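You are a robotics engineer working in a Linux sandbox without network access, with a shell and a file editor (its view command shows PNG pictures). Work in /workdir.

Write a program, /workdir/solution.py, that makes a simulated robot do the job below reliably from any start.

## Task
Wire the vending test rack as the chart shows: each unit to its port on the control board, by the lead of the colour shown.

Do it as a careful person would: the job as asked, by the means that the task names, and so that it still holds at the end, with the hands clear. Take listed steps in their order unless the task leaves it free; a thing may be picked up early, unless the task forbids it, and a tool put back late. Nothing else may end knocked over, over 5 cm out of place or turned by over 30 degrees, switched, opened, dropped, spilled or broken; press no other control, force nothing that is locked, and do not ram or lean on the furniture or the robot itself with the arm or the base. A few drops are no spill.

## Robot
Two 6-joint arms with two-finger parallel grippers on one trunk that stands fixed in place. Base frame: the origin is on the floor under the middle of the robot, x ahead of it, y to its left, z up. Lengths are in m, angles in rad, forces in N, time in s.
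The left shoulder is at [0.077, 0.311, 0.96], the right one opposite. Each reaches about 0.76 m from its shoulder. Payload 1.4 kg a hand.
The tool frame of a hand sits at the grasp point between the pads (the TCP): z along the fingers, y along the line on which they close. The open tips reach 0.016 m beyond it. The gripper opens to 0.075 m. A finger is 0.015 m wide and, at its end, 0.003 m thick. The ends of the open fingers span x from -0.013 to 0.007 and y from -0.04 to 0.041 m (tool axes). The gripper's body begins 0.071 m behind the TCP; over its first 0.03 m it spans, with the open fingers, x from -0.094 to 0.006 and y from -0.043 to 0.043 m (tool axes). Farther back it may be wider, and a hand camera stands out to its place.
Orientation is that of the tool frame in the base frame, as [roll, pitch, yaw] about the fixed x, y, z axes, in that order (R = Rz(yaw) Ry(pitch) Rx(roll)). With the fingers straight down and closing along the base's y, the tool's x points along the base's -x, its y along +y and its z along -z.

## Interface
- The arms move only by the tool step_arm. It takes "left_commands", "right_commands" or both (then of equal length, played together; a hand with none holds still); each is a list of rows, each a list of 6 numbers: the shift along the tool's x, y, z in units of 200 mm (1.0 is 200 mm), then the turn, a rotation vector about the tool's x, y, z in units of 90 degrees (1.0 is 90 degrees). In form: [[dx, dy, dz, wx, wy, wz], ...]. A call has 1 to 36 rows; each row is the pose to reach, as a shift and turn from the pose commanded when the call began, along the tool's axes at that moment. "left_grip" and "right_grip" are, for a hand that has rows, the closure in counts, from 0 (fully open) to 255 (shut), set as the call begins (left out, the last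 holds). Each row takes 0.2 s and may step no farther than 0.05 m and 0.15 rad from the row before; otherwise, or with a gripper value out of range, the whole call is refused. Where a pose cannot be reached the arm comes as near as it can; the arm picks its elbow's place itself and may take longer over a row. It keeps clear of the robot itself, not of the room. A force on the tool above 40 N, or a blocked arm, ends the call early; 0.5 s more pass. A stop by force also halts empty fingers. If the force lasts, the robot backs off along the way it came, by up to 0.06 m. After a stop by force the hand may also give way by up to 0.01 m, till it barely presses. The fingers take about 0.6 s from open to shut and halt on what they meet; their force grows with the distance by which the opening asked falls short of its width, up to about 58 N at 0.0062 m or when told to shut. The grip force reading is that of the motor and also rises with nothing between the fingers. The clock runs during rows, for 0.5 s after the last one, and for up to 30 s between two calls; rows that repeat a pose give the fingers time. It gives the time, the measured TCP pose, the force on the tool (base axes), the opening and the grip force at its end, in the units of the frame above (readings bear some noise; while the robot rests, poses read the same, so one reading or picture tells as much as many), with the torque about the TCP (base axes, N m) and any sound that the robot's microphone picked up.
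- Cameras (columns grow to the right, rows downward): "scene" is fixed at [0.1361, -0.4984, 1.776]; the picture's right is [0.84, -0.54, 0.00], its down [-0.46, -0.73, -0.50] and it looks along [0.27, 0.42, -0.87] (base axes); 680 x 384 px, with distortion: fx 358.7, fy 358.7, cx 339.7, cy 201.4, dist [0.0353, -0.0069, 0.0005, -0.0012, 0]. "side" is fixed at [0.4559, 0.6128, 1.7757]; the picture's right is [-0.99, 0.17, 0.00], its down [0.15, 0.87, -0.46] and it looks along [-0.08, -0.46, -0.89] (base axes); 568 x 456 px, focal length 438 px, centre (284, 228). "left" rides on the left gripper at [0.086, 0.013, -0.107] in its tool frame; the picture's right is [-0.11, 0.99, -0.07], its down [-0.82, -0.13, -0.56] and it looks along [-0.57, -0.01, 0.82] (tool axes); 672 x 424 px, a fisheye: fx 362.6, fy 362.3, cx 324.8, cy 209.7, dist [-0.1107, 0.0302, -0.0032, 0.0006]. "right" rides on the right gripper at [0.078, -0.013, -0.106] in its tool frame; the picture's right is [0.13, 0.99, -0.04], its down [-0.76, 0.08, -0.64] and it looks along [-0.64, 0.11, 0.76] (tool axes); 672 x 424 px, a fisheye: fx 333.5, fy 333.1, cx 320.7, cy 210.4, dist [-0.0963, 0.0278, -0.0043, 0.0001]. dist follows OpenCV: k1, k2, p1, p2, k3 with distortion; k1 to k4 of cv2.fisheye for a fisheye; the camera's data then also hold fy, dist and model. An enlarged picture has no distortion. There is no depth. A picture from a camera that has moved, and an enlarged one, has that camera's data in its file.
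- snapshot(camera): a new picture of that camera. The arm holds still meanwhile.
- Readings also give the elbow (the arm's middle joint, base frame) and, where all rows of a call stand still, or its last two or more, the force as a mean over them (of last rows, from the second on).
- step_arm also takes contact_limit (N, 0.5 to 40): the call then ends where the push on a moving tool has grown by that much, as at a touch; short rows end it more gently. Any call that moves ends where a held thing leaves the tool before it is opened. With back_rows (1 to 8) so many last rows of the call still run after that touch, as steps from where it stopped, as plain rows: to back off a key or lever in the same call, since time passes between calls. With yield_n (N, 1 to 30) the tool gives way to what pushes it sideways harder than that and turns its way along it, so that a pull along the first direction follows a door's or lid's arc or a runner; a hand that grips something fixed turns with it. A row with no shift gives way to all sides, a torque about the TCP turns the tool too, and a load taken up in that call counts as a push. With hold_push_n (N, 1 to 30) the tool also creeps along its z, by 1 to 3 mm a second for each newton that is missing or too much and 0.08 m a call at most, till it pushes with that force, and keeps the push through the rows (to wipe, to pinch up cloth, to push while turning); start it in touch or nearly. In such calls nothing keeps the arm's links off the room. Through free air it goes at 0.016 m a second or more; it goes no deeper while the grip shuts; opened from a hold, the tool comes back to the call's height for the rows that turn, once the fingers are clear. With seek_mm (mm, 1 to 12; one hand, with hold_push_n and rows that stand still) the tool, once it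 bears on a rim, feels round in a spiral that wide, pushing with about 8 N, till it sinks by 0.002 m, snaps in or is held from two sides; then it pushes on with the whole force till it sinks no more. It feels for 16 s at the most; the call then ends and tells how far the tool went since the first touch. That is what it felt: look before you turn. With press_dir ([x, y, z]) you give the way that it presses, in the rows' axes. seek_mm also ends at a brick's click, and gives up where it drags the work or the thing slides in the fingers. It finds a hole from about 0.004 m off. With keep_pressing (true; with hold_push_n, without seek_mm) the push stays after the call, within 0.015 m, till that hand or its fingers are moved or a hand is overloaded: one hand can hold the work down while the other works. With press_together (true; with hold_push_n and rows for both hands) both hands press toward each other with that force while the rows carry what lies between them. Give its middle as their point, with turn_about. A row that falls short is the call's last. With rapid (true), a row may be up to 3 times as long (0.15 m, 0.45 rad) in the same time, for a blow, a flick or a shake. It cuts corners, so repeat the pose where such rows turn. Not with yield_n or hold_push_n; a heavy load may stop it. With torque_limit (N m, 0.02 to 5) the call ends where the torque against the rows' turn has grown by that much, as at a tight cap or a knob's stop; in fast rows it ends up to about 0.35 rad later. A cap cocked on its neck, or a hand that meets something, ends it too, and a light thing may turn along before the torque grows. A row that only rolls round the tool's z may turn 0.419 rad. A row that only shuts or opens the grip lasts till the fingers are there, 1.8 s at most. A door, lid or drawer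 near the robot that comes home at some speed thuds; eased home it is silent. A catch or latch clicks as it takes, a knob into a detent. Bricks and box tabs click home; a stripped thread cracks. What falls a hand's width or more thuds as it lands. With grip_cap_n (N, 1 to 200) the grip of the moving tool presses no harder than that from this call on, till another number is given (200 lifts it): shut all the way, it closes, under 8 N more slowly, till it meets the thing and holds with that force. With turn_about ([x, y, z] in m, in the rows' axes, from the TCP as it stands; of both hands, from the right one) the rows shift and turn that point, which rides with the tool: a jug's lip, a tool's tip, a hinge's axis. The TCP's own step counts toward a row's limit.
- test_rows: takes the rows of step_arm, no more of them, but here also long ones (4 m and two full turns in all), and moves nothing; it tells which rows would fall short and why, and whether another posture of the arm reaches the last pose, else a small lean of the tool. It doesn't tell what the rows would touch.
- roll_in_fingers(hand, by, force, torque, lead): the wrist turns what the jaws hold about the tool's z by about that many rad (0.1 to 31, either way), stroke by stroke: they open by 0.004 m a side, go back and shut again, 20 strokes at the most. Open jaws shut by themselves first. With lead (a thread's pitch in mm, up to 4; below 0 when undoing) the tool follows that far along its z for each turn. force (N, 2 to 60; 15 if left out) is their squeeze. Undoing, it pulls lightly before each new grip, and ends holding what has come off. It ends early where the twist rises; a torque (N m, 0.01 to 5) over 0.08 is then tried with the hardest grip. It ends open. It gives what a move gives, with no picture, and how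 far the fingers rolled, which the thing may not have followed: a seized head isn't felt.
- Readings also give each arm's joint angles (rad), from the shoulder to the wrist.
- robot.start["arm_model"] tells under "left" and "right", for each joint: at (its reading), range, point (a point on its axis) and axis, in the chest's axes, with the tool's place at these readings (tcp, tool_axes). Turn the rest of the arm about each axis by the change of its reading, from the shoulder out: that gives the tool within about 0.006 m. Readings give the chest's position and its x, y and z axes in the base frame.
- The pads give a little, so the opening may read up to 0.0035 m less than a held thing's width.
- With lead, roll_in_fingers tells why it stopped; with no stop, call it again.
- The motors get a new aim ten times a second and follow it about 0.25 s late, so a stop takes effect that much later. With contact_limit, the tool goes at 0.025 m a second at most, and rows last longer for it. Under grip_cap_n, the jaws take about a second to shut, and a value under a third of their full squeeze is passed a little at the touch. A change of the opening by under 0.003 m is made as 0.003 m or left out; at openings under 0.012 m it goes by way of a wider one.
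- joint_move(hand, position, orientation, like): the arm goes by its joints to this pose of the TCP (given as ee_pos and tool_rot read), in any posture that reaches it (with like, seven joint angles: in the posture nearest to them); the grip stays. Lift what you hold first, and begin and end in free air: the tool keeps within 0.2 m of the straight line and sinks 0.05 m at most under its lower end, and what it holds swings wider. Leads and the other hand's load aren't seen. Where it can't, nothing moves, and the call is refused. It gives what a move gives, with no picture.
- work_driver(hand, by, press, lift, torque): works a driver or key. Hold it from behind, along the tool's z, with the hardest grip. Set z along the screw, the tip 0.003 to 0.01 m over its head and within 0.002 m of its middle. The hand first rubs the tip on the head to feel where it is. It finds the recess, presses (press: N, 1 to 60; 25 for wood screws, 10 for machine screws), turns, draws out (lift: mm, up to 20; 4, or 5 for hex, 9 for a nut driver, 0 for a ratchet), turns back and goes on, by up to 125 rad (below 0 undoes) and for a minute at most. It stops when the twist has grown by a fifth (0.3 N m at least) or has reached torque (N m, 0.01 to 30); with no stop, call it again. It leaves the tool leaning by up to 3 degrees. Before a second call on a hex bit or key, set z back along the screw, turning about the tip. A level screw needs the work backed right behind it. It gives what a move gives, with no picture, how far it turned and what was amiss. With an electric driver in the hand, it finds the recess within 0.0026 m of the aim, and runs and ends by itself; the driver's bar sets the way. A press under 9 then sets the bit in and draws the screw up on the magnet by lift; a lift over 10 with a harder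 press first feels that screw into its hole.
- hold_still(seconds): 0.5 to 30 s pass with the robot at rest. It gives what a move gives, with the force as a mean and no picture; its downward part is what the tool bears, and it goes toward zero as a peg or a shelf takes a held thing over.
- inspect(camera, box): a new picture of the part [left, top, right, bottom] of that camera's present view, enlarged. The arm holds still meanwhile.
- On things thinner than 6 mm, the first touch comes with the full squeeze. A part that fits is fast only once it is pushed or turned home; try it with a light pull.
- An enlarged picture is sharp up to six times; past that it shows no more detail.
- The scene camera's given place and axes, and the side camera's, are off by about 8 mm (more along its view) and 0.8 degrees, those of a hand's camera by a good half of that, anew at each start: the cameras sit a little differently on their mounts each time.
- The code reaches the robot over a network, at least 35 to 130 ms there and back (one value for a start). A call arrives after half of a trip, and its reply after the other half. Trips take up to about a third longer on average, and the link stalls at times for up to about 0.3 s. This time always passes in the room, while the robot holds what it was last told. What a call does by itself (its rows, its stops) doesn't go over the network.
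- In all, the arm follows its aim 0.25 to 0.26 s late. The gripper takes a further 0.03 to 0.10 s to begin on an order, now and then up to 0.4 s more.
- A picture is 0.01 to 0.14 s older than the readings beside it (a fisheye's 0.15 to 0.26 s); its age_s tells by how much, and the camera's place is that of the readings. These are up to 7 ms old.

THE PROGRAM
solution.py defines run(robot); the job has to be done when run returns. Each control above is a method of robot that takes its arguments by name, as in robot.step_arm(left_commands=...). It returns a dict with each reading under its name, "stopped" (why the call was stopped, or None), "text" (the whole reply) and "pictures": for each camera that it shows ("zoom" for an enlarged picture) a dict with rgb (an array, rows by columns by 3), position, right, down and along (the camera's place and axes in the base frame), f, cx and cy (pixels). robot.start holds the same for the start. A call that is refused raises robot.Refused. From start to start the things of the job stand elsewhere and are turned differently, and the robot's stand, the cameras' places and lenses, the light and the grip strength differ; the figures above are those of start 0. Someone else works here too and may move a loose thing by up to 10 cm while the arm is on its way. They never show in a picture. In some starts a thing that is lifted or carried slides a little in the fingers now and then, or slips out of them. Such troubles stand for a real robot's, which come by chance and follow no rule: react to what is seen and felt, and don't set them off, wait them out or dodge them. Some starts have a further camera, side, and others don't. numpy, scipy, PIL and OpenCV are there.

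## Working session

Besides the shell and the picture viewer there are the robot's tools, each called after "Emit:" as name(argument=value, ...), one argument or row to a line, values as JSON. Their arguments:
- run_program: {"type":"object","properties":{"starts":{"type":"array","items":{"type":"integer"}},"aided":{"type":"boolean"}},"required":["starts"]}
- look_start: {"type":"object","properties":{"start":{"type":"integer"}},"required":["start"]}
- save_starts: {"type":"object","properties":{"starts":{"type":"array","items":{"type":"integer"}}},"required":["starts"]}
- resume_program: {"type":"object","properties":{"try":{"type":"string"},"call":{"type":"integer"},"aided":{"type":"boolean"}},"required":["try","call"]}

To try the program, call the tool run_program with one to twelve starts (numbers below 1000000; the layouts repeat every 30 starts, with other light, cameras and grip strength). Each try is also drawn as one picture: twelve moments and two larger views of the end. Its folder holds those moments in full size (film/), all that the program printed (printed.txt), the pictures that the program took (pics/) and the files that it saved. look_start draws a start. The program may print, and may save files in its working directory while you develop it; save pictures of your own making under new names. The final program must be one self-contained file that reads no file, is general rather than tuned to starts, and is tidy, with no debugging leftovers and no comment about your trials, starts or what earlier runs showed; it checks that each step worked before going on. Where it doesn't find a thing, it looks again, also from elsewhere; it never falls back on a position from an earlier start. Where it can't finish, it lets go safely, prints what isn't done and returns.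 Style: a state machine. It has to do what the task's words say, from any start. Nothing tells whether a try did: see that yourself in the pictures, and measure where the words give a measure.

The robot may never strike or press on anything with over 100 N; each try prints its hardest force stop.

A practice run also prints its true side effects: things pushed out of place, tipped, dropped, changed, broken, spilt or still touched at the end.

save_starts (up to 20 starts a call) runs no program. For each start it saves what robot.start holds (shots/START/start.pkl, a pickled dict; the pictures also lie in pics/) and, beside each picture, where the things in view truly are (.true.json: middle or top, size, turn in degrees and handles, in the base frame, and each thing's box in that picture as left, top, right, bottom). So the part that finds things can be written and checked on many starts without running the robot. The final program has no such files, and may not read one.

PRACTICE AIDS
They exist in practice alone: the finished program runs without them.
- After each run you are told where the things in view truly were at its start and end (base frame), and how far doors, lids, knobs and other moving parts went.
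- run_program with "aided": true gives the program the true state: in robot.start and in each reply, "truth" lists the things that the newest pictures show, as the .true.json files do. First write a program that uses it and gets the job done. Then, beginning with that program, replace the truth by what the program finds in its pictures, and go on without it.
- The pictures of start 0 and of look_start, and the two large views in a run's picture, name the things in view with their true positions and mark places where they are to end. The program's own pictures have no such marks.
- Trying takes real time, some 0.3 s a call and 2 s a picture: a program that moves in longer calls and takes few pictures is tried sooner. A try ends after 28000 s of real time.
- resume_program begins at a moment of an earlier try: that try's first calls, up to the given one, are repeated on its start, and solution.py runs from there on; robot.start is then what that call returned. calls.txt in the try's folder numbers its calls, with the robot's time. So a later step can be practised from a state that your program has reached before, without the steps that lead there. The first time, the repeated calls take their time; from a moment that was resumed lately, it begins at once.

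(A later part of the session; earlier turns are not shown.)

```bash
cd /workdir && cat dev/p8_job.py
```

```text
# ---------------------------------------------------------------------------------------------- the job

# Poses of the left hand as (x, y, z, heading, lean); the right hand mirrors them.
FIRST_SIGHTS = ((0.38, 0.1, 0.94, 0, 28), (0.3, 0.15, 0.97, -10, 35), (0.44, 0.1, 0.97, -15, 30))
RACK_SIGHTS = ((-0.1, 0, 0.13, 0, 38), (-0.09, 0.13, 0.12, -10, 38), (-0.1, 0.28, 0.17, -30, 25),
               (-0.09, 0.14, 0.24, -5, 15))
CHART_SIGHTS = ((-0.07, 0.03, 0.32, 0, 55), (-0.1, 0.12, 0.36, -10, 50), (-0.04, -0.03, 0.34, -5, 45))
LOOKOUTS = (((-0.06, 0.15, 0.25, 0, 5), (-0.1, 0.13, 0)), ((0.04, 0.33, 0.25, 0, 25), (0.15, 0.36, 0)),
            ((0.04, 0.48, 0.25, -10, 25), (0.1, 0.46, 0)), ((-0.03, 0.3, 0.24, -10, 12), (-0.07, 0.29, 0)),
            ((0.1, 0.33, 0.26, -65, 20), (0.15, 0.29, 0)), ((-0.05, 0.03, 0.2, -20, 20), (-0.09, 0.03, 0)),
            ((0.2, 0.3, 0.36, 0, 25), (0.2, 0.3, 0)))
SOCKET_SIGHTS = ((-0.035, 0, 0.13, 32), (-0.03, 0.04, 0.16, 20), (-0.045, -0.04, 0.12, 36))
HOIST_HEIGHT = 0.43
SEARCH = 0.0015 * np.array([(0, 0), (0, 0), (0, 1), (0, -1), (1, 0), (-1, 0)])
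FLEX = 0.00022
HOME_WITHIN = 0.0018
PICKS_PER_LEAD = 12


class Lead:
    def __init__(self, unit_name, colour, port):
        self.unit, self.colour, self.port = unit_name, colour, port
        self.shape = ROUND if port in ROUND_SOCKETS else FLAT
        self.span = SOCKETS[unit_name] - SOCKETS[port]
        self.picks = self.repushes = 0


class Job:
    """The state machine. Each state does one step, checks it and returns the next state."""

    def __init__(self, robot):
        self.scene = Scene()
        self.hands = [Hand(robot, name, self.scene) for name in ("left", "right")]
        self.hand = self.hands[0]
        self.leads = []
        self.lead = self.socket = self.grasp = self.goal = None
        self.cables, self.misses, self.snapped = [], 0, False
        self.standing_out, self.reviewed = set(), set()

    def use(self, hand):
        for other in self.hands:
            if other is not hand:
                other.park()
        self.hand = hand
        return hand

    def open_sockets(self, lead):
        return [socket for socket in (lead.port, lead.unit) if socket not in self.scene.filled]

    def sight_rack(self):
        """Places the hand against the rack anew. If the rack was moved, all else is moved in its frame."""
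        hand = self.hand
        rack = track_rack(hand.look(np.array([0, np.clip(hand.tool[1, 3], -0.22, 0.21), SOCKET_HEIGHT]), 0.75))
        if rack is None:
            rack = find_rack(hand.picture([0, -0.2], 1.0))
        if rack is None:
            return False
        before = hand.base, hand.tool
        hand.anchor(rack)
        if norm((hand.tool - before[1])[:3, 3]) > 0.015:
            change = hand.base @ inv(before[0])
            self.scene.carry_over(change)
            for other in self.hands:
                if other is not hand:
                    other.base = change @ other.base
        return True

    def calibrate(self):
        for hand in self.hands:
            self.use(hand)
            sights, views = [], []
            for group in (FIRST_SIGHTS, RACK_SIGHTS):
                for sight in group:
                    hand.move(hand.mirrored(*sight), rest=1)
                    views.append(hand.picture([0, -0.2], 1.0))
                    rack = find_rack(views[-1])
                    if rack is not None:
                        sights.append((hand.angles, inv(rack) @ views[-1].camera))
                    if sights and group is FIRST_SIGHTS:
                        break
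                if group is RACK_SIGHTS:
                    hand.centre_camera(views)
                if not sights or not hand.calibrate(sights):
                    return self.finish
        return self.study_chart

    def study_chart(self):
        for hand, sight in itertools.product(self.hands[::-1], CHART_SIGHTS):
            self.use(hand).travel(hand.mirrored(*sight))
            view = hand.look(np.array([0.2, 0, 0.12]), 0.8)
            self.scene.chart = find_chart(view)
            rows = None if self.scene.chart is None else read_chart(view, self.scene.chart)
            if rows:
                self.leads = sorted((Lead(*row) for row in rows), key=lambda lead: abs(lead.span))
                return self.survey
        return self.finish

    def look_out(self, lookout):
        self.hand.travel(self.hand.mirrored(*lookout[0]), width=OPEN)
        return self.hand.look(np.multiply(lookout[1], [1, self.hand.side, 1]), 0.85)

    def survey(self):
        views = []
        for hand in self.hands[::-1]:
            self.use(hand)
            views += [self.look_out(lookout) for lookout in LOOKOUTS[:3]]
        self.scene.table_middle[:2], self.scene.table_radius = find_table(views)
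        for lead in self.leads:
            found = [hit for view in views for hit in find_plugs(view, lead.colour, lead.shape, self.scene.hidden)]
            self.scene.loose[lead.colour] = [plug for plug, sureness in distinct(found)[:2] if sureness > SURE]
        return self.choose_lead

    def choose_lead(self):
        """Goes on with the first lead that is not done. When none is left, every plug gets a last look."""
        for self.lead in self.leads:
            if self.open_sockets(self.lead) and self.lead.picks < PICKS_PER_LEAD:
                self.lead.picks += 1
                self.use(self.hands[SOCKETS[self.lead.unit] < 0])
                return self.locate
        for self.socket in sorted(self.scene.filled - self.reviewed, key=SOCKETS.get):
            self.lead = next(lead for lead in self.leads if self.socket in (lead.port, lead.unit))
            self.use(self.hands[SOCKETS[self.lead.unit] < 0])
            self.reviewed.add(self.socket)
            self.snapped = False
            return self.check
        return self.finish

    def locate(self):
        """Finds the lead's loose plugs and their cables, looking first where they were last."""
        hand, lead, scene = self.hand, self.lead, self.scene
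        wanted, found, self.cables = len(self.open_sockets(lead)), [], []
        last = np.mean([plug[:3, 3] for plug in scene.loose[lead.colour] or [seat(lead.unit)]], 0) * [1, hand.side, 1]
        for lookout in sorted(LOOKOUTS, key=lambda lookout: norm(last - lookout[1])):
            view = self.look_out(lookout)
            for hit in find_plugs(view, lead.colour, lead.shape, scene.hidden)[:4]:
                if len(found) < wanted and len(distinct(found + [hit])) > len(found):
                    hit = hit if hit[1] > SURE + 0.1 else hand.confirm(lead, hit[0])
                    if hit[1] > SURE:
                        found = distinct(found + [hit])
                        self.cables.append(trace_cable(view, lead.colour, hit[0]))
            if len(found) == wanted:
                break
        scene.loose[lead.colour] = [plug for plug, _ in found]
        if not found:
            lead.picks += 4
            return self.choose_lead
        return self.plan

    def pairs(self):
        """The loose plugs, each with the socket that leaves the cable uncrossed, in the order of work."""
        lead, plugs, sockets = self.lead, self.scene.loose[self.lead.colour], self.open_sockets(self.lead)
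        if len(plugs) < len(sockets) and in_front(plugs[0]):
            return [(plugs[0], min(sockets, key=lambda socket: abs(SOCKETS[socket] - plugs[0][1, 3])))]
        leftward = np.cross(UP, sum(plug[:3, 0] for plug in plugs))
        pairs = list(zip(sorted(plugs, key=lambda plug: np.sign(lead.span) * plug[:3, 3] @ leftward), sockets))
        short_of_unit = sum(plug[1, 3] - SOCKETS[socket] for plug, socket in pairs) * lead.span < 0
        return pairs[::-1] if short_of_unit and all(map(in_front, plugs)) else pairs

    def plan(self):
        """Picks the plug to take next and where it goes: to a socket if it can, else to a better place."""
        hand, lead, pairs = self.hand, self.lead, self.pairs()
        trials = [(*pairs[0], (40, 43, 37), (0, -12, 12, -24, 24), [seat(pairs[0][1])])]
        for turn, (plug, socket) in itertools.product((0, 180), pairs):
            y = SOCKETS[socket] if in_front(plug) else hand.side * (0.23 if socket == lead.port else 0.3)
            heading = wrap(heading_of(plug) / 2 + np.pi) if turn else hand.side * 0.25 * (not in_front(plug))
            yaws = turn + np.array([0, -12, 12, -24, 24, -35, 35])
            trials.append((plug, None, (30, 20, 40, 10, 47, 0, -10), yaws, [level([-0.07, y, PLUG_HEIGHT], heading)]))
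        for plug, self.socket, leans, yaws, goals in trials:
            planned = hand.plan_grasp(plug, lead.shape.width, self.scene.others(plug), leans, yaws, goals)
            if planned:
                self.grasp, self.goal = planned
                return self.pick
        return self.drag

    def drag(self):
        """Draws a plug that cannot be grasped where it lies into the open, by its cable."""
        hand, lead = self.hand, self.lead
        for index, cable in itertools.product(range(6, 38, 3), self.cables):
            if index + 2 >= len(cable):
                continue
            point, along = cable[index] + 0.0015 * UP, cable[index - 2] - cable[index + 2]
            heading = np.arctan2(along[1], along[0])
            if in_front(pose(cable[0])):
                goal = level(point + [-0.1 - cable[0, 0], -0.02 * hand.side, 0.01], heading / 2)
            else:
                nearer = max(0.06, norm((cable[0] - hand.shoulder)[:2]) - 0.57)
                goal = level([point[0] - nearer, hand.side * np.clip(abs(point[1]), 0.39, 0.46), 0.012], heading / 2)
            planned = hand.plan_grasp(level(point, heading), 2 * CABLE_RADIUS, self.scene.others(None),
                                      (30, 40, 20, 46), (0, -20, 20, -40, 40), [goal])
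            if planned:
                break
        else:
            lead.picks += 4
            return self.choose_lead
        self.grasp = grasp = planned[0]
        hand.travel(shifted(grasp.tool(), 0.03 * UP), width=grasp.opening)
        for height in (0.01, 0):
            hand.correct(shifted(grasp.tool(), height * UP))
        hand.grip(0)
        if not hand.pull(shifted(hand.aim, 0.025 * UP), shifted(goal @ grasp.hold, 0.015 * UP), goal @ grasp.hold):
            return self.put_back
        hand.let_go(0.05 * UP)
        return self.choose_lead

    def pick(self):
        hand, lead, grasp = self.hand, self.lead, self.grasp
        rest = [plug for plug in self.scene.loose[lead.colour] if plug is not grasp.plug]
        hand.travel(shifted(grasp.tool(), 0.045 * UP), width=grasp.opening)
        for height in (0.018, 0):
            plug, sureness = hand.confirm(lead, grasp.plug)
            if sureness > LIKELY:
                grasp.plug = plug
            elif height:
                return self.choose_lead
            hand.correct(shifted(grasp.tool(), height * UP))
        if norm((hand.tool - grasp.tool())[:3, 3]) > 0.002:
            hand.correct(grasp.tool())
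        hand.grip(0)
        hand.hold = grasp.hold
        if not hand.has_plug(lead.shape):
            hand.let_go(0.05 * UP)
            return self.choose_lead
        hand.move(shifted(hand.aim, 0.03 * UP - 0.008 * hand.held[:3, 0]), step=0.015)
        self.scene.loose[lead.colour] = rest
        self.misses = 0
        return self.carry if in_front(grasp.plug) or len(self.open_sockets(lead)) == 1 else self.hoist

    def hoist(self):
        """Lifts the lead till it hangs free, takes it round the rack's end and lands its other plug in front."""
        hand, side = self.hand, self.hand.side
        x, y = hand.held[:2, 3] * [1, side]
        lifts = [level([x - 0.03, side * (y + 0.02), 0.2], heading_of(hand.held) / 2),
                 level([min(x, 0.16), side * max(y, 0.41), HOIST_HEIGHT], 0)]
        if not hand.pull(shifted(hand.aim, 0.1 * UP), *[hand.within_reach(T @ hold_at(40 * DEG)) for T in lifts]):
            return self.put_back
        if not hand.has_plug(self.lead.shape):
            return self.recover
        landing = side * 0.24 if self.socket else self.goal[1, 3]
        way = [(-0.04, side * 0.4, HOIST_HEIGHT), (-0.02, landing, HOIST_HEIGHT), (-0.06, landing, 0.24)]
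        way = [hand.within_reach(pose(place) @ hold_at(40 * DEG)) for place in way]
        if hand.move(*way[:2], step=0.02, rest=5) or hand.move(way[2], step=0.012):
            return self.recover
        self.scene.loose[self.lead.colour] = []
        return self.carry

    def put_back(self):
        hand = self.hand
        hand.move(shifted(self.grasp.tool(), 0.07 * UP), self.grasp.tool(), step=0.02)
        hand.let_go(0.05 * UP)
        self.lead.picks = PICKS_PER_LEAD
        return self.choose_lead

    def carry(self):
        hand, shape = self.hand, self.lead.shape
        offset = -(shape.nose + 0.012) * AHEAD if self.socket else 0.03 * UP
        hand.travel(shifted(self.goal, offset + 0.015 * (UP - AHEAD)) @ hand.hold, step=0.02)
        if not hand.has_plug(shape) or self.socket and not self.sight_rack():
            return self.recover
        hand.measure_hold(self.lead)
        hand.correct(shifted(self.goal, offset) @ hand.hold)
        return self.align if self.socket else self.lay_down

    def lay_down(self):
        hand = self.hand
        hand.correct(shifted(self.goal, 0.002 * UP) @ hand.hold)
        self.scene.loose[self.lead.colour].append(hand.held)
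        hand.let_go(0.05 * UP)
        return self.choose_lead

    def recover(self):
        """Puts down what is left in the fingers, to take it anew."""
        hand = self.hand
        hand.hold = hold_at(35 * DEG)
        self.socket, self.goal = None, pose([-0.07, np.clip(hand.tool[1, 3], -0.3, 0.3), PLUG_HEIGHT])
        hand.travel(shifted(self.goal, 0.03 * UP) @ hand.hold, step=0.02)
        return self.lay_down

    def align(self):
        """Brings the plug's tip just before the socket, a little to one side or another after a miss."""
        hand, shape = self.hand, self.lead.shape
        if self.misses >= len(SEARCH) or not hand.measure_hold(self.lead) or not hand.can_insert():
            return self.recover
        self.goal = shifted(seat(self.socket), np.r_[0, SEARCH[self.misses]] + 0.0006 * UP)
        for gap in (0.007, 0.004, 0.003, 0.0025, 0.002):
            hand.correct(shifted(self.goal, -(shape.nose + gap) * AHEAD) @ hand.hold)
            if not self.sight_rack():
                return self.recover
            if gap < 0.005 and norm((apply(hand.held, shape.tip) - self.goal[:3, 3])[1:]) < 0.0011:
                return self.enter
        return self.back_out

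    def depth(self):
        """How far the held plug's nose is in its socket."""
        return apply(self.hand.held, self.lead.shape.tip)[0]

    def press(self, force):
        along = self.hand.held[0, 3] - self.goal[0, 3] + 0.002 * (force > 0)
        return self.hand.press(shifted(self.goal, along * AHEAD), force)

    def enter(self):
        hand, shape = self.hand, self.lead.shape
        hand.correct(shifted(self.goal, (0.002 - shape.nose) * AHEAD) @ hand.hold, step=0.003)
        for force in (3, 6, 9):
            self.press(force)
            if force > 3 and self.sight_rack() and self.depth() > 0.002:
                return self.push
        self.press(0)
        return self.back_out

    def back_out(self):
        hand = self.hand
        self.misses += 1
        for force in (-4, -8, -12):
            if self.depth() > 0.003:
                self.press(force)
        hand.move(shifted(self.goal, -(self.lead.shape.nose + 0.013) * AHEAD) @ hand.hold, rest=1)
        return self.align

    def push(self):
        """Pushes harder and harder till the plug snaps in, or the rack gives way."""
        hand, nose = self.hand, self.lead.shape.nose
        for force in range(10, 27, 2):
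            if "snap" in hand.heard or self.press(force) or self.depth() > nose + 0.003 + FLEX * force:
                break
        self.snapped = "snap" in hand.heard
        self.press(3)
        if not self.snapped and self.sight_rack() and self.depth() < nose - 0.002:
            return self.back_out
        self.press(-2)
        self.press(0)
        hand.let_go([-0.015, 0, 0.04])
        return self.check

    def look_at_socket(self, lead, socket):
        """The pose of the plug in this socket, or None if none is seen there from any of three places."""
        hand = self.hand
        for x, y, z, lean in SOCKET_SIGHTS:
            hand.travel(hand.within_reach(pose([x, SOCKETS[socket] + y, z], tool_axes(0, lean * DEG))), rest=1)
            plug = hand.in_socket(lead, socket) if self.sight_rack() else None
            if plug is not None:
                return plug
        return None

    def check(self):
        """Looks whether the plug is home. One that stands out is pushed again."""
        lead, socket = self.lead, self.socket
        plug = self.look_at_socket(lead, socket)
        self.scene.filled.discard(socket)
        self.standing_out.discard(socket)
        if plug is not None and plug[0, 3] < -BODY_HALF - HOME_WITHIN:
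            if lead.repushes < 3:
                lead.repushes += 1
                self.grasp = Grasp(pose(plug[:3, 3]), np.eye(4), hold_at(40 * DEG), lead.shape.width + 0.013)
                return self.regrip
            self.standing_out.add(socket)
        if plug is not None or self.snapped:
            self.scene.filled.add(socket)
        return self.choose_lead

    def regrip(self):
        hand, grasp = self.hand, self.grasp
        hand.travel(shifted(grasp.tool(), [-0.012, 0, 0.03]), width=grasp.opening)
        for height in (0.012, 0, 0):
            if not self.sight_rack():
                return self.check
            hand.correct(shifted(grasp.tool(), height * UP))
        hand.grip(0)
        if not hand.has_plug(self.lead.shape):
            hand.let_go([-0.015, 0, 0.04])
            return self.check
        hand.hold, self.goal, self.misses = inv(grasp.plug) @ hand.tool, seat(self.socket), 0
        return self.push

    def finish(self):
        self.use(None)
        if not self.leads:
            print("Nothing is wired: the rack or its chart could not be made out.")
        for lead in self.leads:
            for socket in (lead.port, lead.unit):
                if socket not in self.scene.filled - self.standing_out:
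                    print(f"Not done: the {lead.colour} lead is not home in {socket}.")


def in_front(plug):
    return plug[0, 3] < -0.015 and abs(plug[1, 3]) < 0.34


def run(robot):
    state = Job(robot).calibrate
    while state:
        state = state()
```

```bash
cd /workdir && cat dev/p2_rack.py dev/p4_plug.py
```

```text
# ---------------------------------------------------------------------------------------------- the rack

SOCKETS = {"COINS": 0.268, "KEYPAD": 0.178, "A": 0.108, "B": 0.067, "C": 0.026, "D": -0.015, "E": -0.056,
           "BILLS": -0.126, "DISPLAY": -0.207, "MOTOR": -0.279}
ROUND_SOCKETS = ("C", "D", "DISPLAY", "MOTOR")
SOCKET_HEIGHT = 0.045
PLATE = np.array([0.0150, 0.0135])
RACK_PARTS = np.array([[[-0.003, -0.315, 0], [0.098, 0.315, 0.012]], [[0, 0.225, 0], [0.088, 0.310, 0.124]],
                       [[-0.007, 0.232, 0.082], [0, 0.302, 0.118]], [[0, 0.138, 0], [0.088, 0.217, 0.084]],
                       [[0, -0.080, 0], [0.088, 0.131, 0.082]], [[0.02, -0.070, 0], [0.08, 0.210, 0.097]],
                       [[0, -0.164, 0], [0.088, -0.088, 0.110]], [[-0.007, -0.160, 0.083], [0, -0.092, 0.103]],
                       [[0, -0.240, 0], [0.088, -0.172, 0.106]], [[0, -0.307, 0], [0.088, -0.250, 0.083]],
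                       [[0.024, -0.299, 0], [0.064, -0.259, 0.098]]])


def rims(rectangles):
    """Points on the rims of rectangles (middle and half size, in y and z), with the outward direction at each."""
    points, outward = [], []
    for (middle, half), axis, sign in itertools.product(rectangles, (0, 1), (-1, 1)):
        for along in np.linspace(-0.8, 0.8, 9):
            points.append(np.r_[0, middle + np.roll([sign, along], axis) * half])
            outward.append(np.r_[0, np.roll([sign, 0], axis)])
    return np.array(points), np.array(outward, float)


PLATE_POINTS, PLATE_OUTWARD = rims([((y, SOCKET_HEIGHT), PLATE) for y in SOCKETS.values()])


def paleness(view):
    return view.rgb[..., :2].min(-1)


def fit_rims(view, points, darkward, face, reach, tilt_spread):
    """Fits the rims on a flat face to the picture from a near guess. Gives its pose and the matched points."""
    pale = paleness(view)
    guess, swell, matched = face, 0.0, np.zeros(len(points), bool)
    for span in (reach, reach / 2, reach / 4, 0, 0):
        pixels = view.project(points, face)
        along = unit(view.project(points + 1e-3 * np.cross([1, 0, 0], darkward), face) - pixels)
        across = view.project(points + 1e-3 * darkward, face) - pixels
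        across -= along * (across * along).sum(1, keepdims=True)
        seen = view.holds(pixels, 5)
        if seen.sum() < 20:
            return face, np.zeros_like(matched)
        normals = unit(across)
        span = max(2.5, span * 1e3 * np.median(norm(across[seen])))
        offsets, heights = find_steps(pale, pixels, normals, span)
        found = pixels + offsets[:, None] * normals
        use = seen & (heights > np.maximum(10, 0.22 * sample(pale, found - 2 * normals)))
        if use.sum() < 20:
            return face, np.zeros_like(matched)

        def residuals(step):
            moved = view.project(points[use], nudged(face, step))
            return ((moved - found[use]) * normals[use]).sum(1) + swell + step[6]

        def priors(step):
            shift, turn = difference(guess, nudged(face, step))
            return np.r_[shift / 0.03, turn / tilt_spread, (swell + step[6]) / 0.3]

        step, errors = robust_fit(residuals, priors, 7, max(0.4, span / 6))
        face, swell = nudged(face, step), swell + step[6]
        matched = use.copy()
        matched[use] = np.abs(errors) < 0.7
    return face, matched


def refine_rack(view, rack, tilt_spread):
    return fit_rims(view, PLATE_POINTS, PLATE_OUTWARD, rack, 0.004, tilt_spread)


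def track_rack(view):
    """The rack's pose in a picture that shows it within a few centimetres of where it is expected, or None."""
    pale = np.log(cv2.GaussianBlur(paleness(view), (0, 0), 1.5) + 8)
    shifts = np.mgrid[-32:33:8, -90:91:3, -15:16:3].reshape(3, -1).T * 1e-3
    inner, outer = (view.project((PLATE_POINTS + side * PLATE_OUTWARD)[2::4] + shifts[:, None])
                    for side in (-0.003, 0.003))
    contrast = (np.clip(sample(pale, inner) - sample(pale, outer), -0.5, 0.5) * view.holds(outer)).sum(1)
    near = np.abs(shifts[:, 1]) < 0.02
    guesses = np.unique([np.zeros(3), shifts[np.argmax(contrast * near)], shifts[np.argmax(contrast)]], axis=0)
    fits = []
    for guess in guesses:
        rack, matched = refine_rack(view, pose(guess), 1 * DEG + norm(guess))
        moved = apply(rack, view.camera[:3, 3]) - view.camera[:3, 3]
        per_plate = matched.reshape(len(SOCKETS), -1).sum(1)
        evidence = per_plate[per_plate >= 9].sum()
        fits.append((0.85 * evidence - 20 if abs(moved[1]) > 0.02 else evidence - 400 * norm(moved), rack))
    evidence, rack = max(fits, key=lambda fit: fit[0])
    return rack if evidence >= 32 else None


def pale_quadrangles(view):
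    """The corners of every pale quadrangle with a hole in its middle."""
    pale = cv2.GaussianBlur(paleness(view), (0, 0), 0.7)
    found = []
    for threshold in sorted(range(45, 225, 15), key=lambda level: abs(level - 125)):
        contours, tree = cv2.findContours((pale > threshold).astype(np.uint8), cv2.RETR_CCOMP, cv2.CHAIN_APPROX_NONE)
        for index, hole in enumerate(contours):
            if tree[0, index, 3] < 0:
                continue
            rim = contours[tree[0, index, 3]]
            area = cv2.contourArea(rim)
            if not (150 < area < 20000 and 0.015 < cv2.contourArea(hole) / area < 0.3):
                continue
            centre = hole[:, 0].mean(0)
            corners = cv2.approxPolyDP(rim, 0.12 * np.sqrt(area), True)[:, 0].astype(float)
            if (len(corners) == 4 and norm(corners.mean(0) - centre) < 0.1 * np.sqrt(area)
                    and all(norm(centre - other.mean(0)) > 5 for other in found)):
                found.append(corners)
    return found


def find_rack(view):
    """The rack's pose from any picture that shows four or more of its plates, or None."""
    plates = sorted(pale_quadrangles(view), key=lambda corners: -unit(view.rays(corners.mean(0))[:2])[1])
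    signs = np.array([[1, 1], [1, -1], [-1, -1], [-1, 1]])
    model = np.array([[[0, y + dy, SOCKET_HEIGHT + dz] for dy, dz in signs * PLATE] for y in SOCKETS.values()])
    K = np.array([[view.f, 0, view.centre[0]], [0, view.f, view.centre[1]], [0, 0, 1]])
    guesses = {}
    for first in range(len(plates) - 1):
        ordered = []
        for corners in plates:
            middle = corners.mean(0)
            upward = view.project(view.camera[:3, 3] + view.rays(middle) + 0.01 * UP) - middle
            axes = unit(np.array([plates[first].mean(0) - plates[first + 1].mean(0), upward]))
            ordered.append(corners[np.argmax((corners - middle) @ np.linalg.pinv(axes) @ signs.T, 0)])
        ordered = np.array(ordered)
        for socket in range(len(model) - 1):
            seen, known = np.array([first, first + 1]), np.array([socket, socket + 1])
            for tolerance in (0.6, 0.4, 0.25, 0.15):
                _, turn, shift = cv2.solvePnP(model[known].reshape(-1, 3), ordered[seen].reshape(-1, 2), K, None,
                                              flags=cv2.SOLVEPNP_SQPNP)
                rack = view.camera @ pose(shift.ravel(), rot(turn.ravel()))
                misses = norm(ordered[:, None] - view.project(model, rack)).mean(2)
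                seen, known = np.nonzero(misses < tolerance * norm(ordered[:, :1] - ordered[:, 3:]))
                if len(seen) < 3:
                    break
            if len(seen) >= 4 and rack[2, 2] > np.cos(25 * DEG):
                guesses[tuple(seen), tuple(known)] = rack
    fits = [refine_rack(view, guess, 10 * DEG) for guess in guesses.values()]
    rack, matched = max(fits, key=lambda fit: fit[1].sum(), default=(None, np.zeros(1)))
    return rack if matched.sum() >= 150 else None


# ---------------------------------------------------------------------------------------------- the plugs

BODY_HALF = 0.013
PLUG_HEIGHT = 0.007
PLUG_BOX = np.array([[[-0.03, -0.009, -0.007], [0.025, 0.009, 0.007]]])
CABLE_RADIUS = 0.002
LIKELY, SURE = 0.35, 0.56
HUES = {"yellow": 97 * DEG, "green": 38 * DEG, "blue": -57 * DEG, "red": 175 * DEG}


def rings(*sections):
    turns = np.linspace(0, 2 * np.pi, 36, endpoint=False)
    return np.array([[x, radius * np.cos(turn), radius * np.sin(turn)] for x, radius in sections for turn in turns])


def rounded_box(half, radius):
    bulges = unit(np.array([way for way in itertools.product((0, 1, 2), repeat=3) if 2 in way], float))
    signs = np.array(list(itertools.product((-1, 1), repeat=3)))
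    return (signs[:, None] * (np.array(half) - radius + radius * bulges)).reshape(-1, 3)


class Shape:
    """A kind of plug. Its frame is in the middle of the body, with x toward the nose."""

    def __init__(self, is_round, width, nose, body):
        self.is_round, self.width, self.nose, self.body = is_round, width, nose, body
        self.boot = rings((-0.013, 0.0042), (-0.0235, 0.0027))
        self.tip = np.array([BODY_HALF + nose, 0, 0])


CABLE_ROOT = rings((-0.0235, CABLE_RADIUS))
FLAT = Shape(False, 0.018, 0.012, rounded_box([BODY_HALF, 0.009, 0.007], 0.002))
ROUND = Shape(True, 0.014, 0.0095, rings((-0.013, 0.006), (-0.012, 0.007), (0.012, 0.007), (0.013, 0.006)))


def outline(view, vertices, frame, count):
    """Evenly spaced points of a convex part that lie on its outline: in its frame, in the picture, and normals."""
    pixels = view.project(vertices, frame)
    hull = cv2.convexHull(pixels.astype(np.float32), returnPoints=False)[:, 0]
    hull = np.r_[hull, hull[0]]
    sides = np.diff(pixels[hull], axis=0)
    lengths = np.r_[0, np.cumsum(norm(sides))]
    places = (np.arange(count) + 0.5) / count * lengths[-1]
    points = np.stack([np.interp(places, lengths, column) for column in vertices[hull].T], 1)
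    along = unit(sides[np.clip(np.searchsorted(lengths, places) - 1, 0, len(sides) - 1)])
    return points, view.project(points, frame), along[:, ::-1] * [1, -1]


def beyond(pixels, rim, normals):
    """How far pixels lie outside an outline (below zero: inside)."""
    return (pixels @ normals.T - (rim * normals).sum(1)).max(-1)


def tint(rgb, colour):
    """A measure that rises by about one from the table to a lead of this colour."""
    r, g, b = np.moveaxis(np.log(rgb + 12), -1, 0)
    if colour == "yellow":
        return 3.5 * np.clip(g - b - np.maximum(1.5 * (r - g), 2 * (g - r) - 0.15), -0.05, 0.5) + 0.3 * r
    if colour == "blue":
        return 3 * np.clip(np.minimum(g - r + 0.5 * (b - g), 2 * (b - g)), -0.1, 0.5)
    if colour == "green":
        return 2.5 * np.clip(g - np.maximum(r, 2 * b - g), -0.1, 0.6)
    if colour == "red":
        return 2.5 * (r - g)
    if colour == "table":
        return np.clip(r - (g + b) / 2, 0.05, 0.3)
    if colour == "white":
        return 2.5 * np.minimum(np.minimum(r, g), b)
    return -1.5 * np.maximum(np.maximum(r, g), b)


def plug_outline(view, shape, plug):
    """The visible outline of body and boot: model points, pixels, normals, and which belong to the boot."""
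    body, boot = outline(view, shape.body, plug, 64), outline(view, shape.boot, plug, 28)
    points, pixels, normals = outline(view, CABLE_ROOT, plug, 20)
    from_behind = apply(inv(plug), view.camera[:3, 3])[0] < -BODY_HALF
    scale = view.scale(plug[:3, 3])
    noseward = unit(body[1].mean(0) - boot[1].mean(0))
    visible = np.r_[(beyond(body[1], *boot[1:]) > 0.0003 * scale) | ~from_behind,
                    ((beyond(boot[1], *body[1:]) > 0.0003 * scale) | from_behind)
                    & ((boot[2] @ noseward > -0.75) | ~from_behind),
                    (normals @ noseward > 0.3) & from_behind]
    on_boot = np.arange(len(visible)) >= len(body[0])
    return [np.concatenate(parts)[visible] for parts in zip(body, boot, (points, pixels, -normals))] + [on_boot[visible]]


def match_plug(view, colour, shape, guesses, reach, boot_share=0.35):
    """Slides each guess over the picture, up to reach either way. Gives the best score (0 to 1) and its pose."""
    scale = view.scale(guesses[0][:3, 3])
    images = view.tint(colour, 0.0005 * scale), view.tint("black", 0.0005 * scale)
    steps = np.arange(-reach, reach + 1e-6, 0.0015)
    shifts = np.stack(np.meshgrid(steps, steps), -1).reshape(-1, 1, 2) * scale
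    best = (-np.inf, guesses[0])
    for guess in guesses:
        _, pixels, normals, on_boot = plug_outline(view, shape, guess)
        score = 0
        for image, part, weight in zip(images, (~on_boot, on_boot), (1 - boot_share, boot_share)):
            inner, outer = (sample(image, (pixels + side * scale * normals)[part][::2] + shifts)
                            for side in (-0.0016, 0.0016))
            score = score + weight * np.clip(inner - outer, -0.3, 1).sum(1) / max(inner.shape[1], 7)
        if score.max() > best[0]:
            ray = view.rays(view.project(guess[:3, 3]) + shifts[np.argmax(score), 0])
            best = (score.max(), pose(view.camera[:3, 3] + ray * view.f / scale, guess[:3, :3]))
    return best


def fit_plug(view, colour, shape, plug, expected, spread, spans=(0.002, 0.0015, 0.001, 0.0006, 0.0005)):
    """Fits the outline to the picture's edges, starting from plug and held to the expected pose within spread
    (in its own axes). Gives the pose and the share of the outline that lies on edges."""
    scale = view.scale(plug[:3, 3])
    for span in spans:
        points, pixels, normals, on_boot = plug_outline(view, shape, plug)
        reach, blur = max(1.5, span * scale), max(0.7, 0.00015 * scale)
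        offsets, heights = np.where(on_boot, find_steps(view.tint("black"), pixels, normals, reach, blur),
                                    find_steps(view.tint(colour), pixels, normals, reach, blur))
        if span < 0.001:
            offsets, heights = find_steps(view.rgb / 60, pixels, normals, reach, blur)
        found = pixels + offsets[:, None] * normals
        use = view.holds(pixels) & (heights > 0.12)

        def residuals(step):
            return ((view.project(points[use], nudged(plug, step)) - found[use]) * normals[use]).sum(1)

        def priors(step):
            return np.r_[difference(np.eye(4), inv(expected) @ nudged(plug, step))] / spread

        step, errors = robust_fit(residuals, priors, 6, reach / 2.5)
        plug = nudged(plug, step)
    return plug, (1 - ramp(np.abs(errors) / max(0.8, 0.0002 * scale), 0.5, 1.5)).sum() / len(points)


def held_plug(view, colour, shape, expected):
    """A plug in the fingers, seen from behind: first its rear, then its pitch about the rear by the far edges."""
    starts = [match_plug(view, colour, shape, [expected], 0.009, boot_share)[1] for boot_share in (0.35, 0.8)]
    plug, _ = max((fit_plug(view, colour, shape, start, expected, np.r_[0.01, 0.004, 0.01, 0.03, 0.04, 0.02])
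                   for start in starts), key=lambda fit: fit[1])
    fits = []
    for pitch in np.arange(-18, 19, 2) * DEG:
        start = plug @ pose(-BODY_HALF * AHEAD, rot(LEFT * pitch)) @ pose(BODY_HALF * AHEAD)
        fit, support = fit_plug(view, colour, shape, start, start, np.r_[0.01, 0.002, 0.004, 0.03, 0.03, 0.01],
                                (0.0007, 0.0005, 0.0003))
        fits.append((support - 0.35 * abs(pitch), fit))
    return max(fits, key=lambda fit: fit[0])[::-1]


def filling(view, colour, shape, plug):
    """The share of the body's outline that is filled with this colour."""
    _, rim, _ = outline(view, shape.body, plug, 20)
    inside, around = (rim.mean(0) + (rim - rim.mean(0)) * np.reshape(sizes, (-1, 1, 1))
                      for sizes in ([0.2, 0.45, 0.7], [1.5, 1.8]))
    r, g, b = np.moveaxis(np.log(sample(view.rgb, inside) + 12), -1, 0)
    if colour in HUES:
        right_hue = np.abs(wrap(np.arctan2(g - b, g - r) - HUES[colour])) < 28 * DEG
    else:
        right_hue = np.hypot(g - b, g - r) < 0.27
    image = view.tint(colour)
    return np.mean(right_hue & (sample(image, inside) > np.percentile(sample(image, around), 35) + 0.2))


def lying_plug(view, colour, shape, guesses, reach):
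    """The plug that lies near one of these level poses, on a face or on its edge, and how sure that is (0 to 1)."""
    score, guess = match_plug(view, colour, shape, guesses, reach)
    if score < 0.3 or filling(view, colour, shape, guess) < 0.55:
        return guess, 0.0
    fits = []
    for roll in (0,) if shape.is_round else (0, np.pi / 2):
        height = guesses[0][2, 3] + np.sin(roll) * (shape.width / 2 - PLUG_HEIGHT)
        plug = pose(view.at_height(view.project(guess[:3, 3]), height), guess[:3, :3] @ rot([roll, 0, 0]))
        plug, support = fit_plug(view, colour, shape, plug, plug, np.r_[0.005, 0.005, 0.005, 0.15, 0.1, 0.3])
        score = min(match_plug(view, colour, shape, [plug], 0)[0], 2 * filling(view, colour, shape, plug) - 0.9)
        fits.append((support - 0.12 * roll, plug, min(score, support + 0.15)))
    return max(fits, key=lambda fit: fit[0])[1:]


def find_plugs(view, colour, shape, hidden):
    """The plugs of one colour that lie on the table, the surest first, each with how sure it is."""
    grid = np.moveaxis(np.mgrid[-0.35:0.5:0.002, -0.8:0.8:0.002, 0.009:1:1][..., 0], 0, -1)
    pixels = view.project(grid)
    plan = sample(view.tint(colour, 1.0), pixels)
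    blobs = cv2.GaussianBlur(cv2.morphologyEx(plan, cv2.MORPH_TOPHAT, np.ones((23, 23))), (0, 0), 2.5)
    peaks = (blobs == cv2.dilate(blobs, np.ones((9, 9)))) & (blobs > 0.35) & view.holds(pixels, 8)
    places = grid[peaks][np.argsort(-blobs[peaks])]
    found = [lying_plug(view, colour, shape, [level(place, turn * DEG) for turn in range(0, 360, 20)], 0.006)
             for place in places[~hidden(view, places)][:14] - 0.002 * UP]
    return distinct([(plug, sureness) for plug, sureness in found if sureness > LIKELY])


def distinct(found):
    kept = []
    for plug, sureness in sorted(found, key=lambda item: -item[1]):
        if all(norm(plug[:3, 3] - other[:3, 3]) > 0.018 for other, _ in kept):
            kept.append((plug, sureness))
    return kept


def trace_cable(view, colour, plug):
    """Points along the cable that leaves a lying plug, 5 mm apart, as far as it can be seen."""
    image = view.tint(colour)
    paths = apply(plug, [[[-0.027, 0, 0]]]) * [1, 1, 0] + CABLE_RADIUS * UP
    headings, scores = np.array([heading_of(plug) + np.pi]), np.zeros(1)
    turns = np.arange(-30, 31, 6) * DEG
    best, best_score = paths[0], 0.0
    for _ in range(100):
        tried = (headings[:, None] + turns).ravel()
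        ahead = np.stack([np.cos(tried), np.sin(tried), 0 * tried], 1)
        places = np.repeat(paths[:, -1], len(turns), 0) + 0.005 * ahead
        left, middle, right = (sample(image, view.project(places + side * np.cross(UP, ahead)))
                               for side in (0.005, 0, -0.005))
        ridge = np.clip(middle - np.maximum(left, right), 0, 4) * view.holds(view.project(places))
        totals = (scores[:, None] - 1.5 * turns ** 2).ravel() + np.tanh(1.5 * ridge) + 0.05 * ridge - 0.3
        order = np.argsort(-totals)
        order = order[np.sort(np.unique(np.c_[places / 0.001, tried / 0.1][order].round(), True, axis=0)[1])[:40]]
        paths = np.concatenate([paths[order // len(turns)], places[order, None]], 1)
        headings, scores = tried[order], totals[order]
        if scores[0] > best_score:
            best, best_score = paths[0], scores[0]
        elif scores[0] < best_score - 1.3:
            break
    return best
```

```bash
cd /workdir && cat dev/dbg.py dev/exp.py dev/ed.py; cat tmp/sum.py tmp/top.py
```

```text
from harness import *
import core,functools,traceback
from core import *
from exp import true_rack,true_plugs
def fmt(x):
    if isinstance(x,np.ndarray) and x.shape==(4,4): return show(x)
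    if isinstance(x,(tuple,list)): return '('+', '.join(map(fmt,x))+')'
    if isinstance(x,(float,np.floating)): return '%.2f'%x
    if isinstance(x,Grasp): return f'twist {show(x.twist)[10:]} hold {show(x.hold)} open {x.opening:.3f} plug {show(x.plug)}'
    return str(x)
def spy(cls,name,extra=lambda s,*a:''):
    f=getattr(cls,name)
    @functools.wraps(f)
    def g(s,*a,**k):
        r=f(s,*a,**k);print('     ',name,fmt(r),extra(s,*a));return r
    setattr(cls,name,g)
spy(Hand,'confirm');spy(Hand,'plan_grasp');spy(Hand,'in_socket');spy(Hand,'measure_hold',lambda s,*a:f'w {s.width} {fmt(s.hold)}')
spy(Arm,'centre_camera',lambda s,*a:np.round((s.mount-s.given_mount)[:3,3]*1e3,1));spy(Arm,'calibrate',lambda s,*a:fmt(inv(s.base)))
spy(Job,'sight_rack',lambda s:'' if s.hand.hold is None else f'tip {np.round((apply(s.hand.held,s.lead.shape.tip)-(seat(s.socket)[:3,3]*[0,1,1] if s.socket else 0))*1e3,1)} {fmt(s.hand.held)}')
spy(Hand,'press',lambda s,p,f:f'F {f} {s.heard} read {np.round(s.force,1)} enc {fmt(s.held)} w {s.width}')
_d=Arm.drive
def drive(s,*a,**k):
    r=_d(s,*a,**k)
    if r or s.heard: print('      !!',s.name,r,s.heard,fmt(s.tool),np.round(s.force,1))
    return r
Arm.drive=drive
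def save(job,state):
    os.makedirs('st',exist_ok=True);robot=job.hands[0].robot
    for h in job.hands:h.robot=None
    pickle.dump((job,state.__name__),open(f'st/{robot.n:04d}.pkl','wb'))
    for h in job.hands:h.robot=robot
def loop(job,state,stop=lambda job,state:False):
    robot=job.hands[0].robot;t0=time.time();last=-1
    while state and not stop(job,state):
        tr=''
        if robot.rack and job.lead: tr=fmt(true_plugs(robot.truth,job.lead.colour,true_rack([robot.rack])))
        print(f'[{robot.n}] t={robot.clock:.0f} rt={time.time()-t0:.0f}',state.__name__.upper(),job.lead and job.lead.colour,job.socket,tr if state.__name__ in('plan','enter','choose_lead','check','drag','put_back') else '')
        if robot.n!=last: save(job,state)
        last=robot.n
        try: state=state()
        except Exception: traceback.print_exc(file=sys.stdout);break
    print('END',sorted(job.scene.filled),len(job.scene.filled))
def run(robot,stop=lambda job,state:False):
    sys.stdout=open('out.txt','w',1)
    job=Job(Proxy(robot));loop(job,job.calibrate,stop)
def restore(robot,run,n):
    sys.stdout=open('out.txt','w',1)
    job,name=pickle.load(open(f'/workdir/runs/{run}/st/{n:04d}.pkl','rb'));robot=Proxy(robot,n)
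    for h in job.hands:h.robot=robot
    return job,getattr(job,name,None)
from harness import *
from core import *
import surv
def true_rack(tr):
    t=[t for t in tr if 'rack' in t['name']][0]
    return level(np.r_[t['centre'][:2],t['foot_top_z'][0]],(t['yaw']+90)*DEG)@pose([-.05,0,0])
def true_plugs(tr,col,R):
    out=[]
    for t in tr:
        if t['name']==col+' plug':
            out.append(inv(R)@level(t['centre'],(t['yaw']+90)*DEG)@pose(rotation=rot([0,(t['tilt']-90)*DEG,0])))
    return sorted(out,key=lambda T:-T[1,3])
def settle(a,T,n=2):
    for k in range(n):
        s,t=difference(a.tool,T)
        A=a.aim
        a.move(pose(A[:3,3]+s,rot(t)@A[:3,:3]),rest=1)
def measure(a,col,shape,P,reach=.012,spread=np.r_[.02,.02,.02,.3,.3,.3]):
    v=a.look(P[:3,3],.25);sc,Q=match_plug(v,col,shape,[P],reach);Q,q=fit_plug(v,col,shape,Q,P,spread);print('fit',round(sc,2),round(q,2),show(Q));return Q
def pick(a,col,shape,P,G):
    T=P@G
    a.move(shifted(T,[0,0,.045]),rest=1)
    P=measure(a,col,shape,P);P=level(P[:3,3],heading_of(P));T=P@G
    a.move(shifted(T,[0,0,.02]),step=.015,rest=1,width=.04)
    s,t=difference(a.tool,a.aim)
    a.move(pose(T[:3,3]+s,rot(t)@T[:3,:3]),step=.015,rest=1);print('at',show(inv(T)@a.tool),a.force)
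    a.move(a.aim,rest=3,width=0);print(a.width,a.force)
    return measure(a,col,shape,a.tool@inv(G))
def run(robot):
    sys.stdout=open('out.txt','w',1)
    robot=Proxy(robot)
    arms=[Arm(robot,n) for n in ('left','right')]
    surv.park(arms[1]);a=arms[0];surv.calib(a)
    a.move(pose([-.1,.14,.2],tool_axes(0,10*DEG)),rest=1)
    a.look([-.08,.1,0],.8)
    R=true_rack(robot.truth);P=true_plugs(robot.truth,'blue',R)[0];print(show(P))
    G=pose([-.004,0,.011],tool_axes(0,40*DEG))
    P=pick(a,'blue',FLAT,P,G);G=inv(P)@a.tool;print('G',show(G))
    S=pose([-.013,SOCKETS['KEYPAD'],SOCKET_HEIGHT])@G
    a.move(shifted(a.aim,[0,0,.03]),shifted(S,[-.025,0,0]),step=.02,rest=1)
    P=measure(a,'blue',FLAT,a.tool@inv(G));G=inv(P)@a.tool;print('G',show(G))
    for a in arms: a.robot=None
    pickle.dump((arms,R,G,robot.n),open('arms.pkl','wb'));print('calls',robot.n)
    for a in arms: a.robot=robot
    trial(arms[0],robot,R,G,'KEYPAD','blue',FLAT,0,0)
def trial(a,robot,R,G,sock,col,shape,dy,dz,forces=(2,4,6,8,10,12,15,18,21,24,27,30)):
    S=pose([-.013,SOCKETS[sock]+dy,SOCKET_HEIGHT+dz])@G
    def st(t=''):
        txt=[l for l in a.text.split('\n') if not l.startswith(('left','right','chest','clock'))]
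        v=a.look(a.tool[:3,3],.7);r=track_rack(v)
        rk=[t for t in robot.truth if 'rack' in t['name']][0]
        print(t,'cam',show(inv(r)@a.tool@inv(G)),'enc',show(a.tool@inv(G)),'true',show(true_plugs(robot.truth,col,R)[0]),np.round(a.force,1),rk['centre'],rk['yaw'],txt)
        return r
    a.move(shifted(S,[-.02,0,0]),rest=1);a.anchor(st())
    settle(a,shifted(S,[-.016,0,0]),1);st()
    settle(a,shifted(S,[-.013,0,0]),1);st()
    for F in forces:
        x=(a.tool[0,3]-S[0,3])+.002
        q=a.solve([shifted(S,[x,0,0])])[0][0]
        q=q+a.leverage(q,[0,SOCKETS[sock],SOCKET_HEIGHT])@[F,0,0]/STIFFNESS
        s=a.drive([(q+a.command)/2,q,q]);st(f'F{F} {s}')
import re
def sub(f,a,b):
    f='/workdir/dev/'+f;s=open(f).read();assert s.count(a)==1,(f,a,s.count(a));open(f,'w').write(s.replace(a,b))
def subf(f,name,new):
    f='/workdir/dev/'+f;new=new.strip('\n');indent=re.match(' *',new)[0]
    s=open(f).read();m=re.search(rf'^{indent}def {name}\(.*?(?=\n\n{indent}(def |@|class )|\n\n\n|\Z)',s,re.S|re.M);assert m,name
    open(f,'w').write(s[:m.start()]+new+s[m.end():])
import sys,re,glob
ab=dict(CHOOSE_LEAD='',LOCATE='l',PLAN='',PICK='P',CARRY='c',ALIGN='a',ENTER='e',PUSH='u',CHECK='R',DRAG='D',PUT_BACK='T',BACK_OUT='b',REGRIP='G',HOIST='H',LAY_DOWN='L',RECOVER='X')
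for p in sys.argv[1:]:
  for d in sorted(glob.glob(f'/workdir/runs/{p}*'),key=lambda d:int(d.split('start')[1])):
    o='';col=None;last=''
    for l in open(d+'/out.txt'):
        m=re.match(r'\[(\d+)\] t=(\d+) rt=(\d+) (\w+) (\w+) (\w+)',l)
        if m:
            if m[4]=='LOCATE' and m[5]!=col: col=m[5];o+=f'\n    {col}@{m[1]}:'
            o+=(' ' if m[4]=='LOCATE' else '')+ab.get(m[4],f'<{m[4].lower()}>' if col else '');last=m[0]
            if m[4]=='CHECK':o+=f'({m[6][:2]},{F})' if F else '';F=''
        elif 'press' in l:
            if 'snap' in l:F=re.search(r' F (\S+)',l)[1]
        elif '!!' in l and ' None ' not in l:o+='!'
        elif 'plan_grasp None' in l:o+='-'
        elif 'measure_hold False' in l:o+='?'
        elif 'in_socket None' in l:o+='0'
        elif 'sight_rack False' in l:o+='#'
        elif 'centre_camera False' in l:o+=' nocentre'
        elif l.startswith('END') or 'Error' in l or 'Refused' in l:o+='\n    '+l.strip()[-70:]
        if m and m[4] in('ENTER','REGRIP'):F='-'
    print(d.split('/')[-1],last,o)
import sys; sys.path.insert(0,'/workdir/tmp')
from mh import *
ims=[];lab=[]
for a in sys.argv[2:]:
    s,c=a.split(':');d=f'/workdir/runs/{sys.argv[1]}_start{s}';side='l' if c=='y' else 'r';col=dict(y='yellow',w='white',r='red')[c]
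    fs=sorted(glob.glob(d+f'/v/*_{side}_look_out.pkl'));v=loadview(fs[2]);sg=1 if c=='y' else -1
    for f in sorted(glob.glob(d+'/v/*.pkl')):
        try:R=true_rack(pickle.load(open(f,'rb'))['truth']);break
        except IndexError:pass
    g=np.moveaxis(np.mgrid[.36:-.1:-.001,sg*.38+.2:sg*.38-.2:-.001,.002:1:1][...,0],0,-1)
    im=sample(v.rgb,v.project(g)).astype(np.uint8);P=lambda p:(int((g[0,0,1]-p[1])*1e3),int((.36-p[0])*1e3))
    cv2.rectangle(im,P([-.003,-.315]),P([.098,.315]),(0,255,0),1)
    for x in(.017,.078):cv2.circle(im,P([x,sg*.28]),9,(0,255,0),1)
    T=true_plugs(v.d['truth'],col,R)
    for t in T:cv2.circle(im,P(t[:3,3]),3,(255,0,255),-1)
    for p,q in find_plugs(v,col,SH[col],Scene().hidden)[:2]:
        for w in trace_cable(v,col,p)[::2]:cv2.circle(im,P(w),1,(0,0,255),-1)
    ims.append(im);lab.append(f'{a} face x {R[0,3]:.3f} y {R[1,3]:.3f}')
montage(ims,4,'/workdir/tmp/a.png',1,lab)
```

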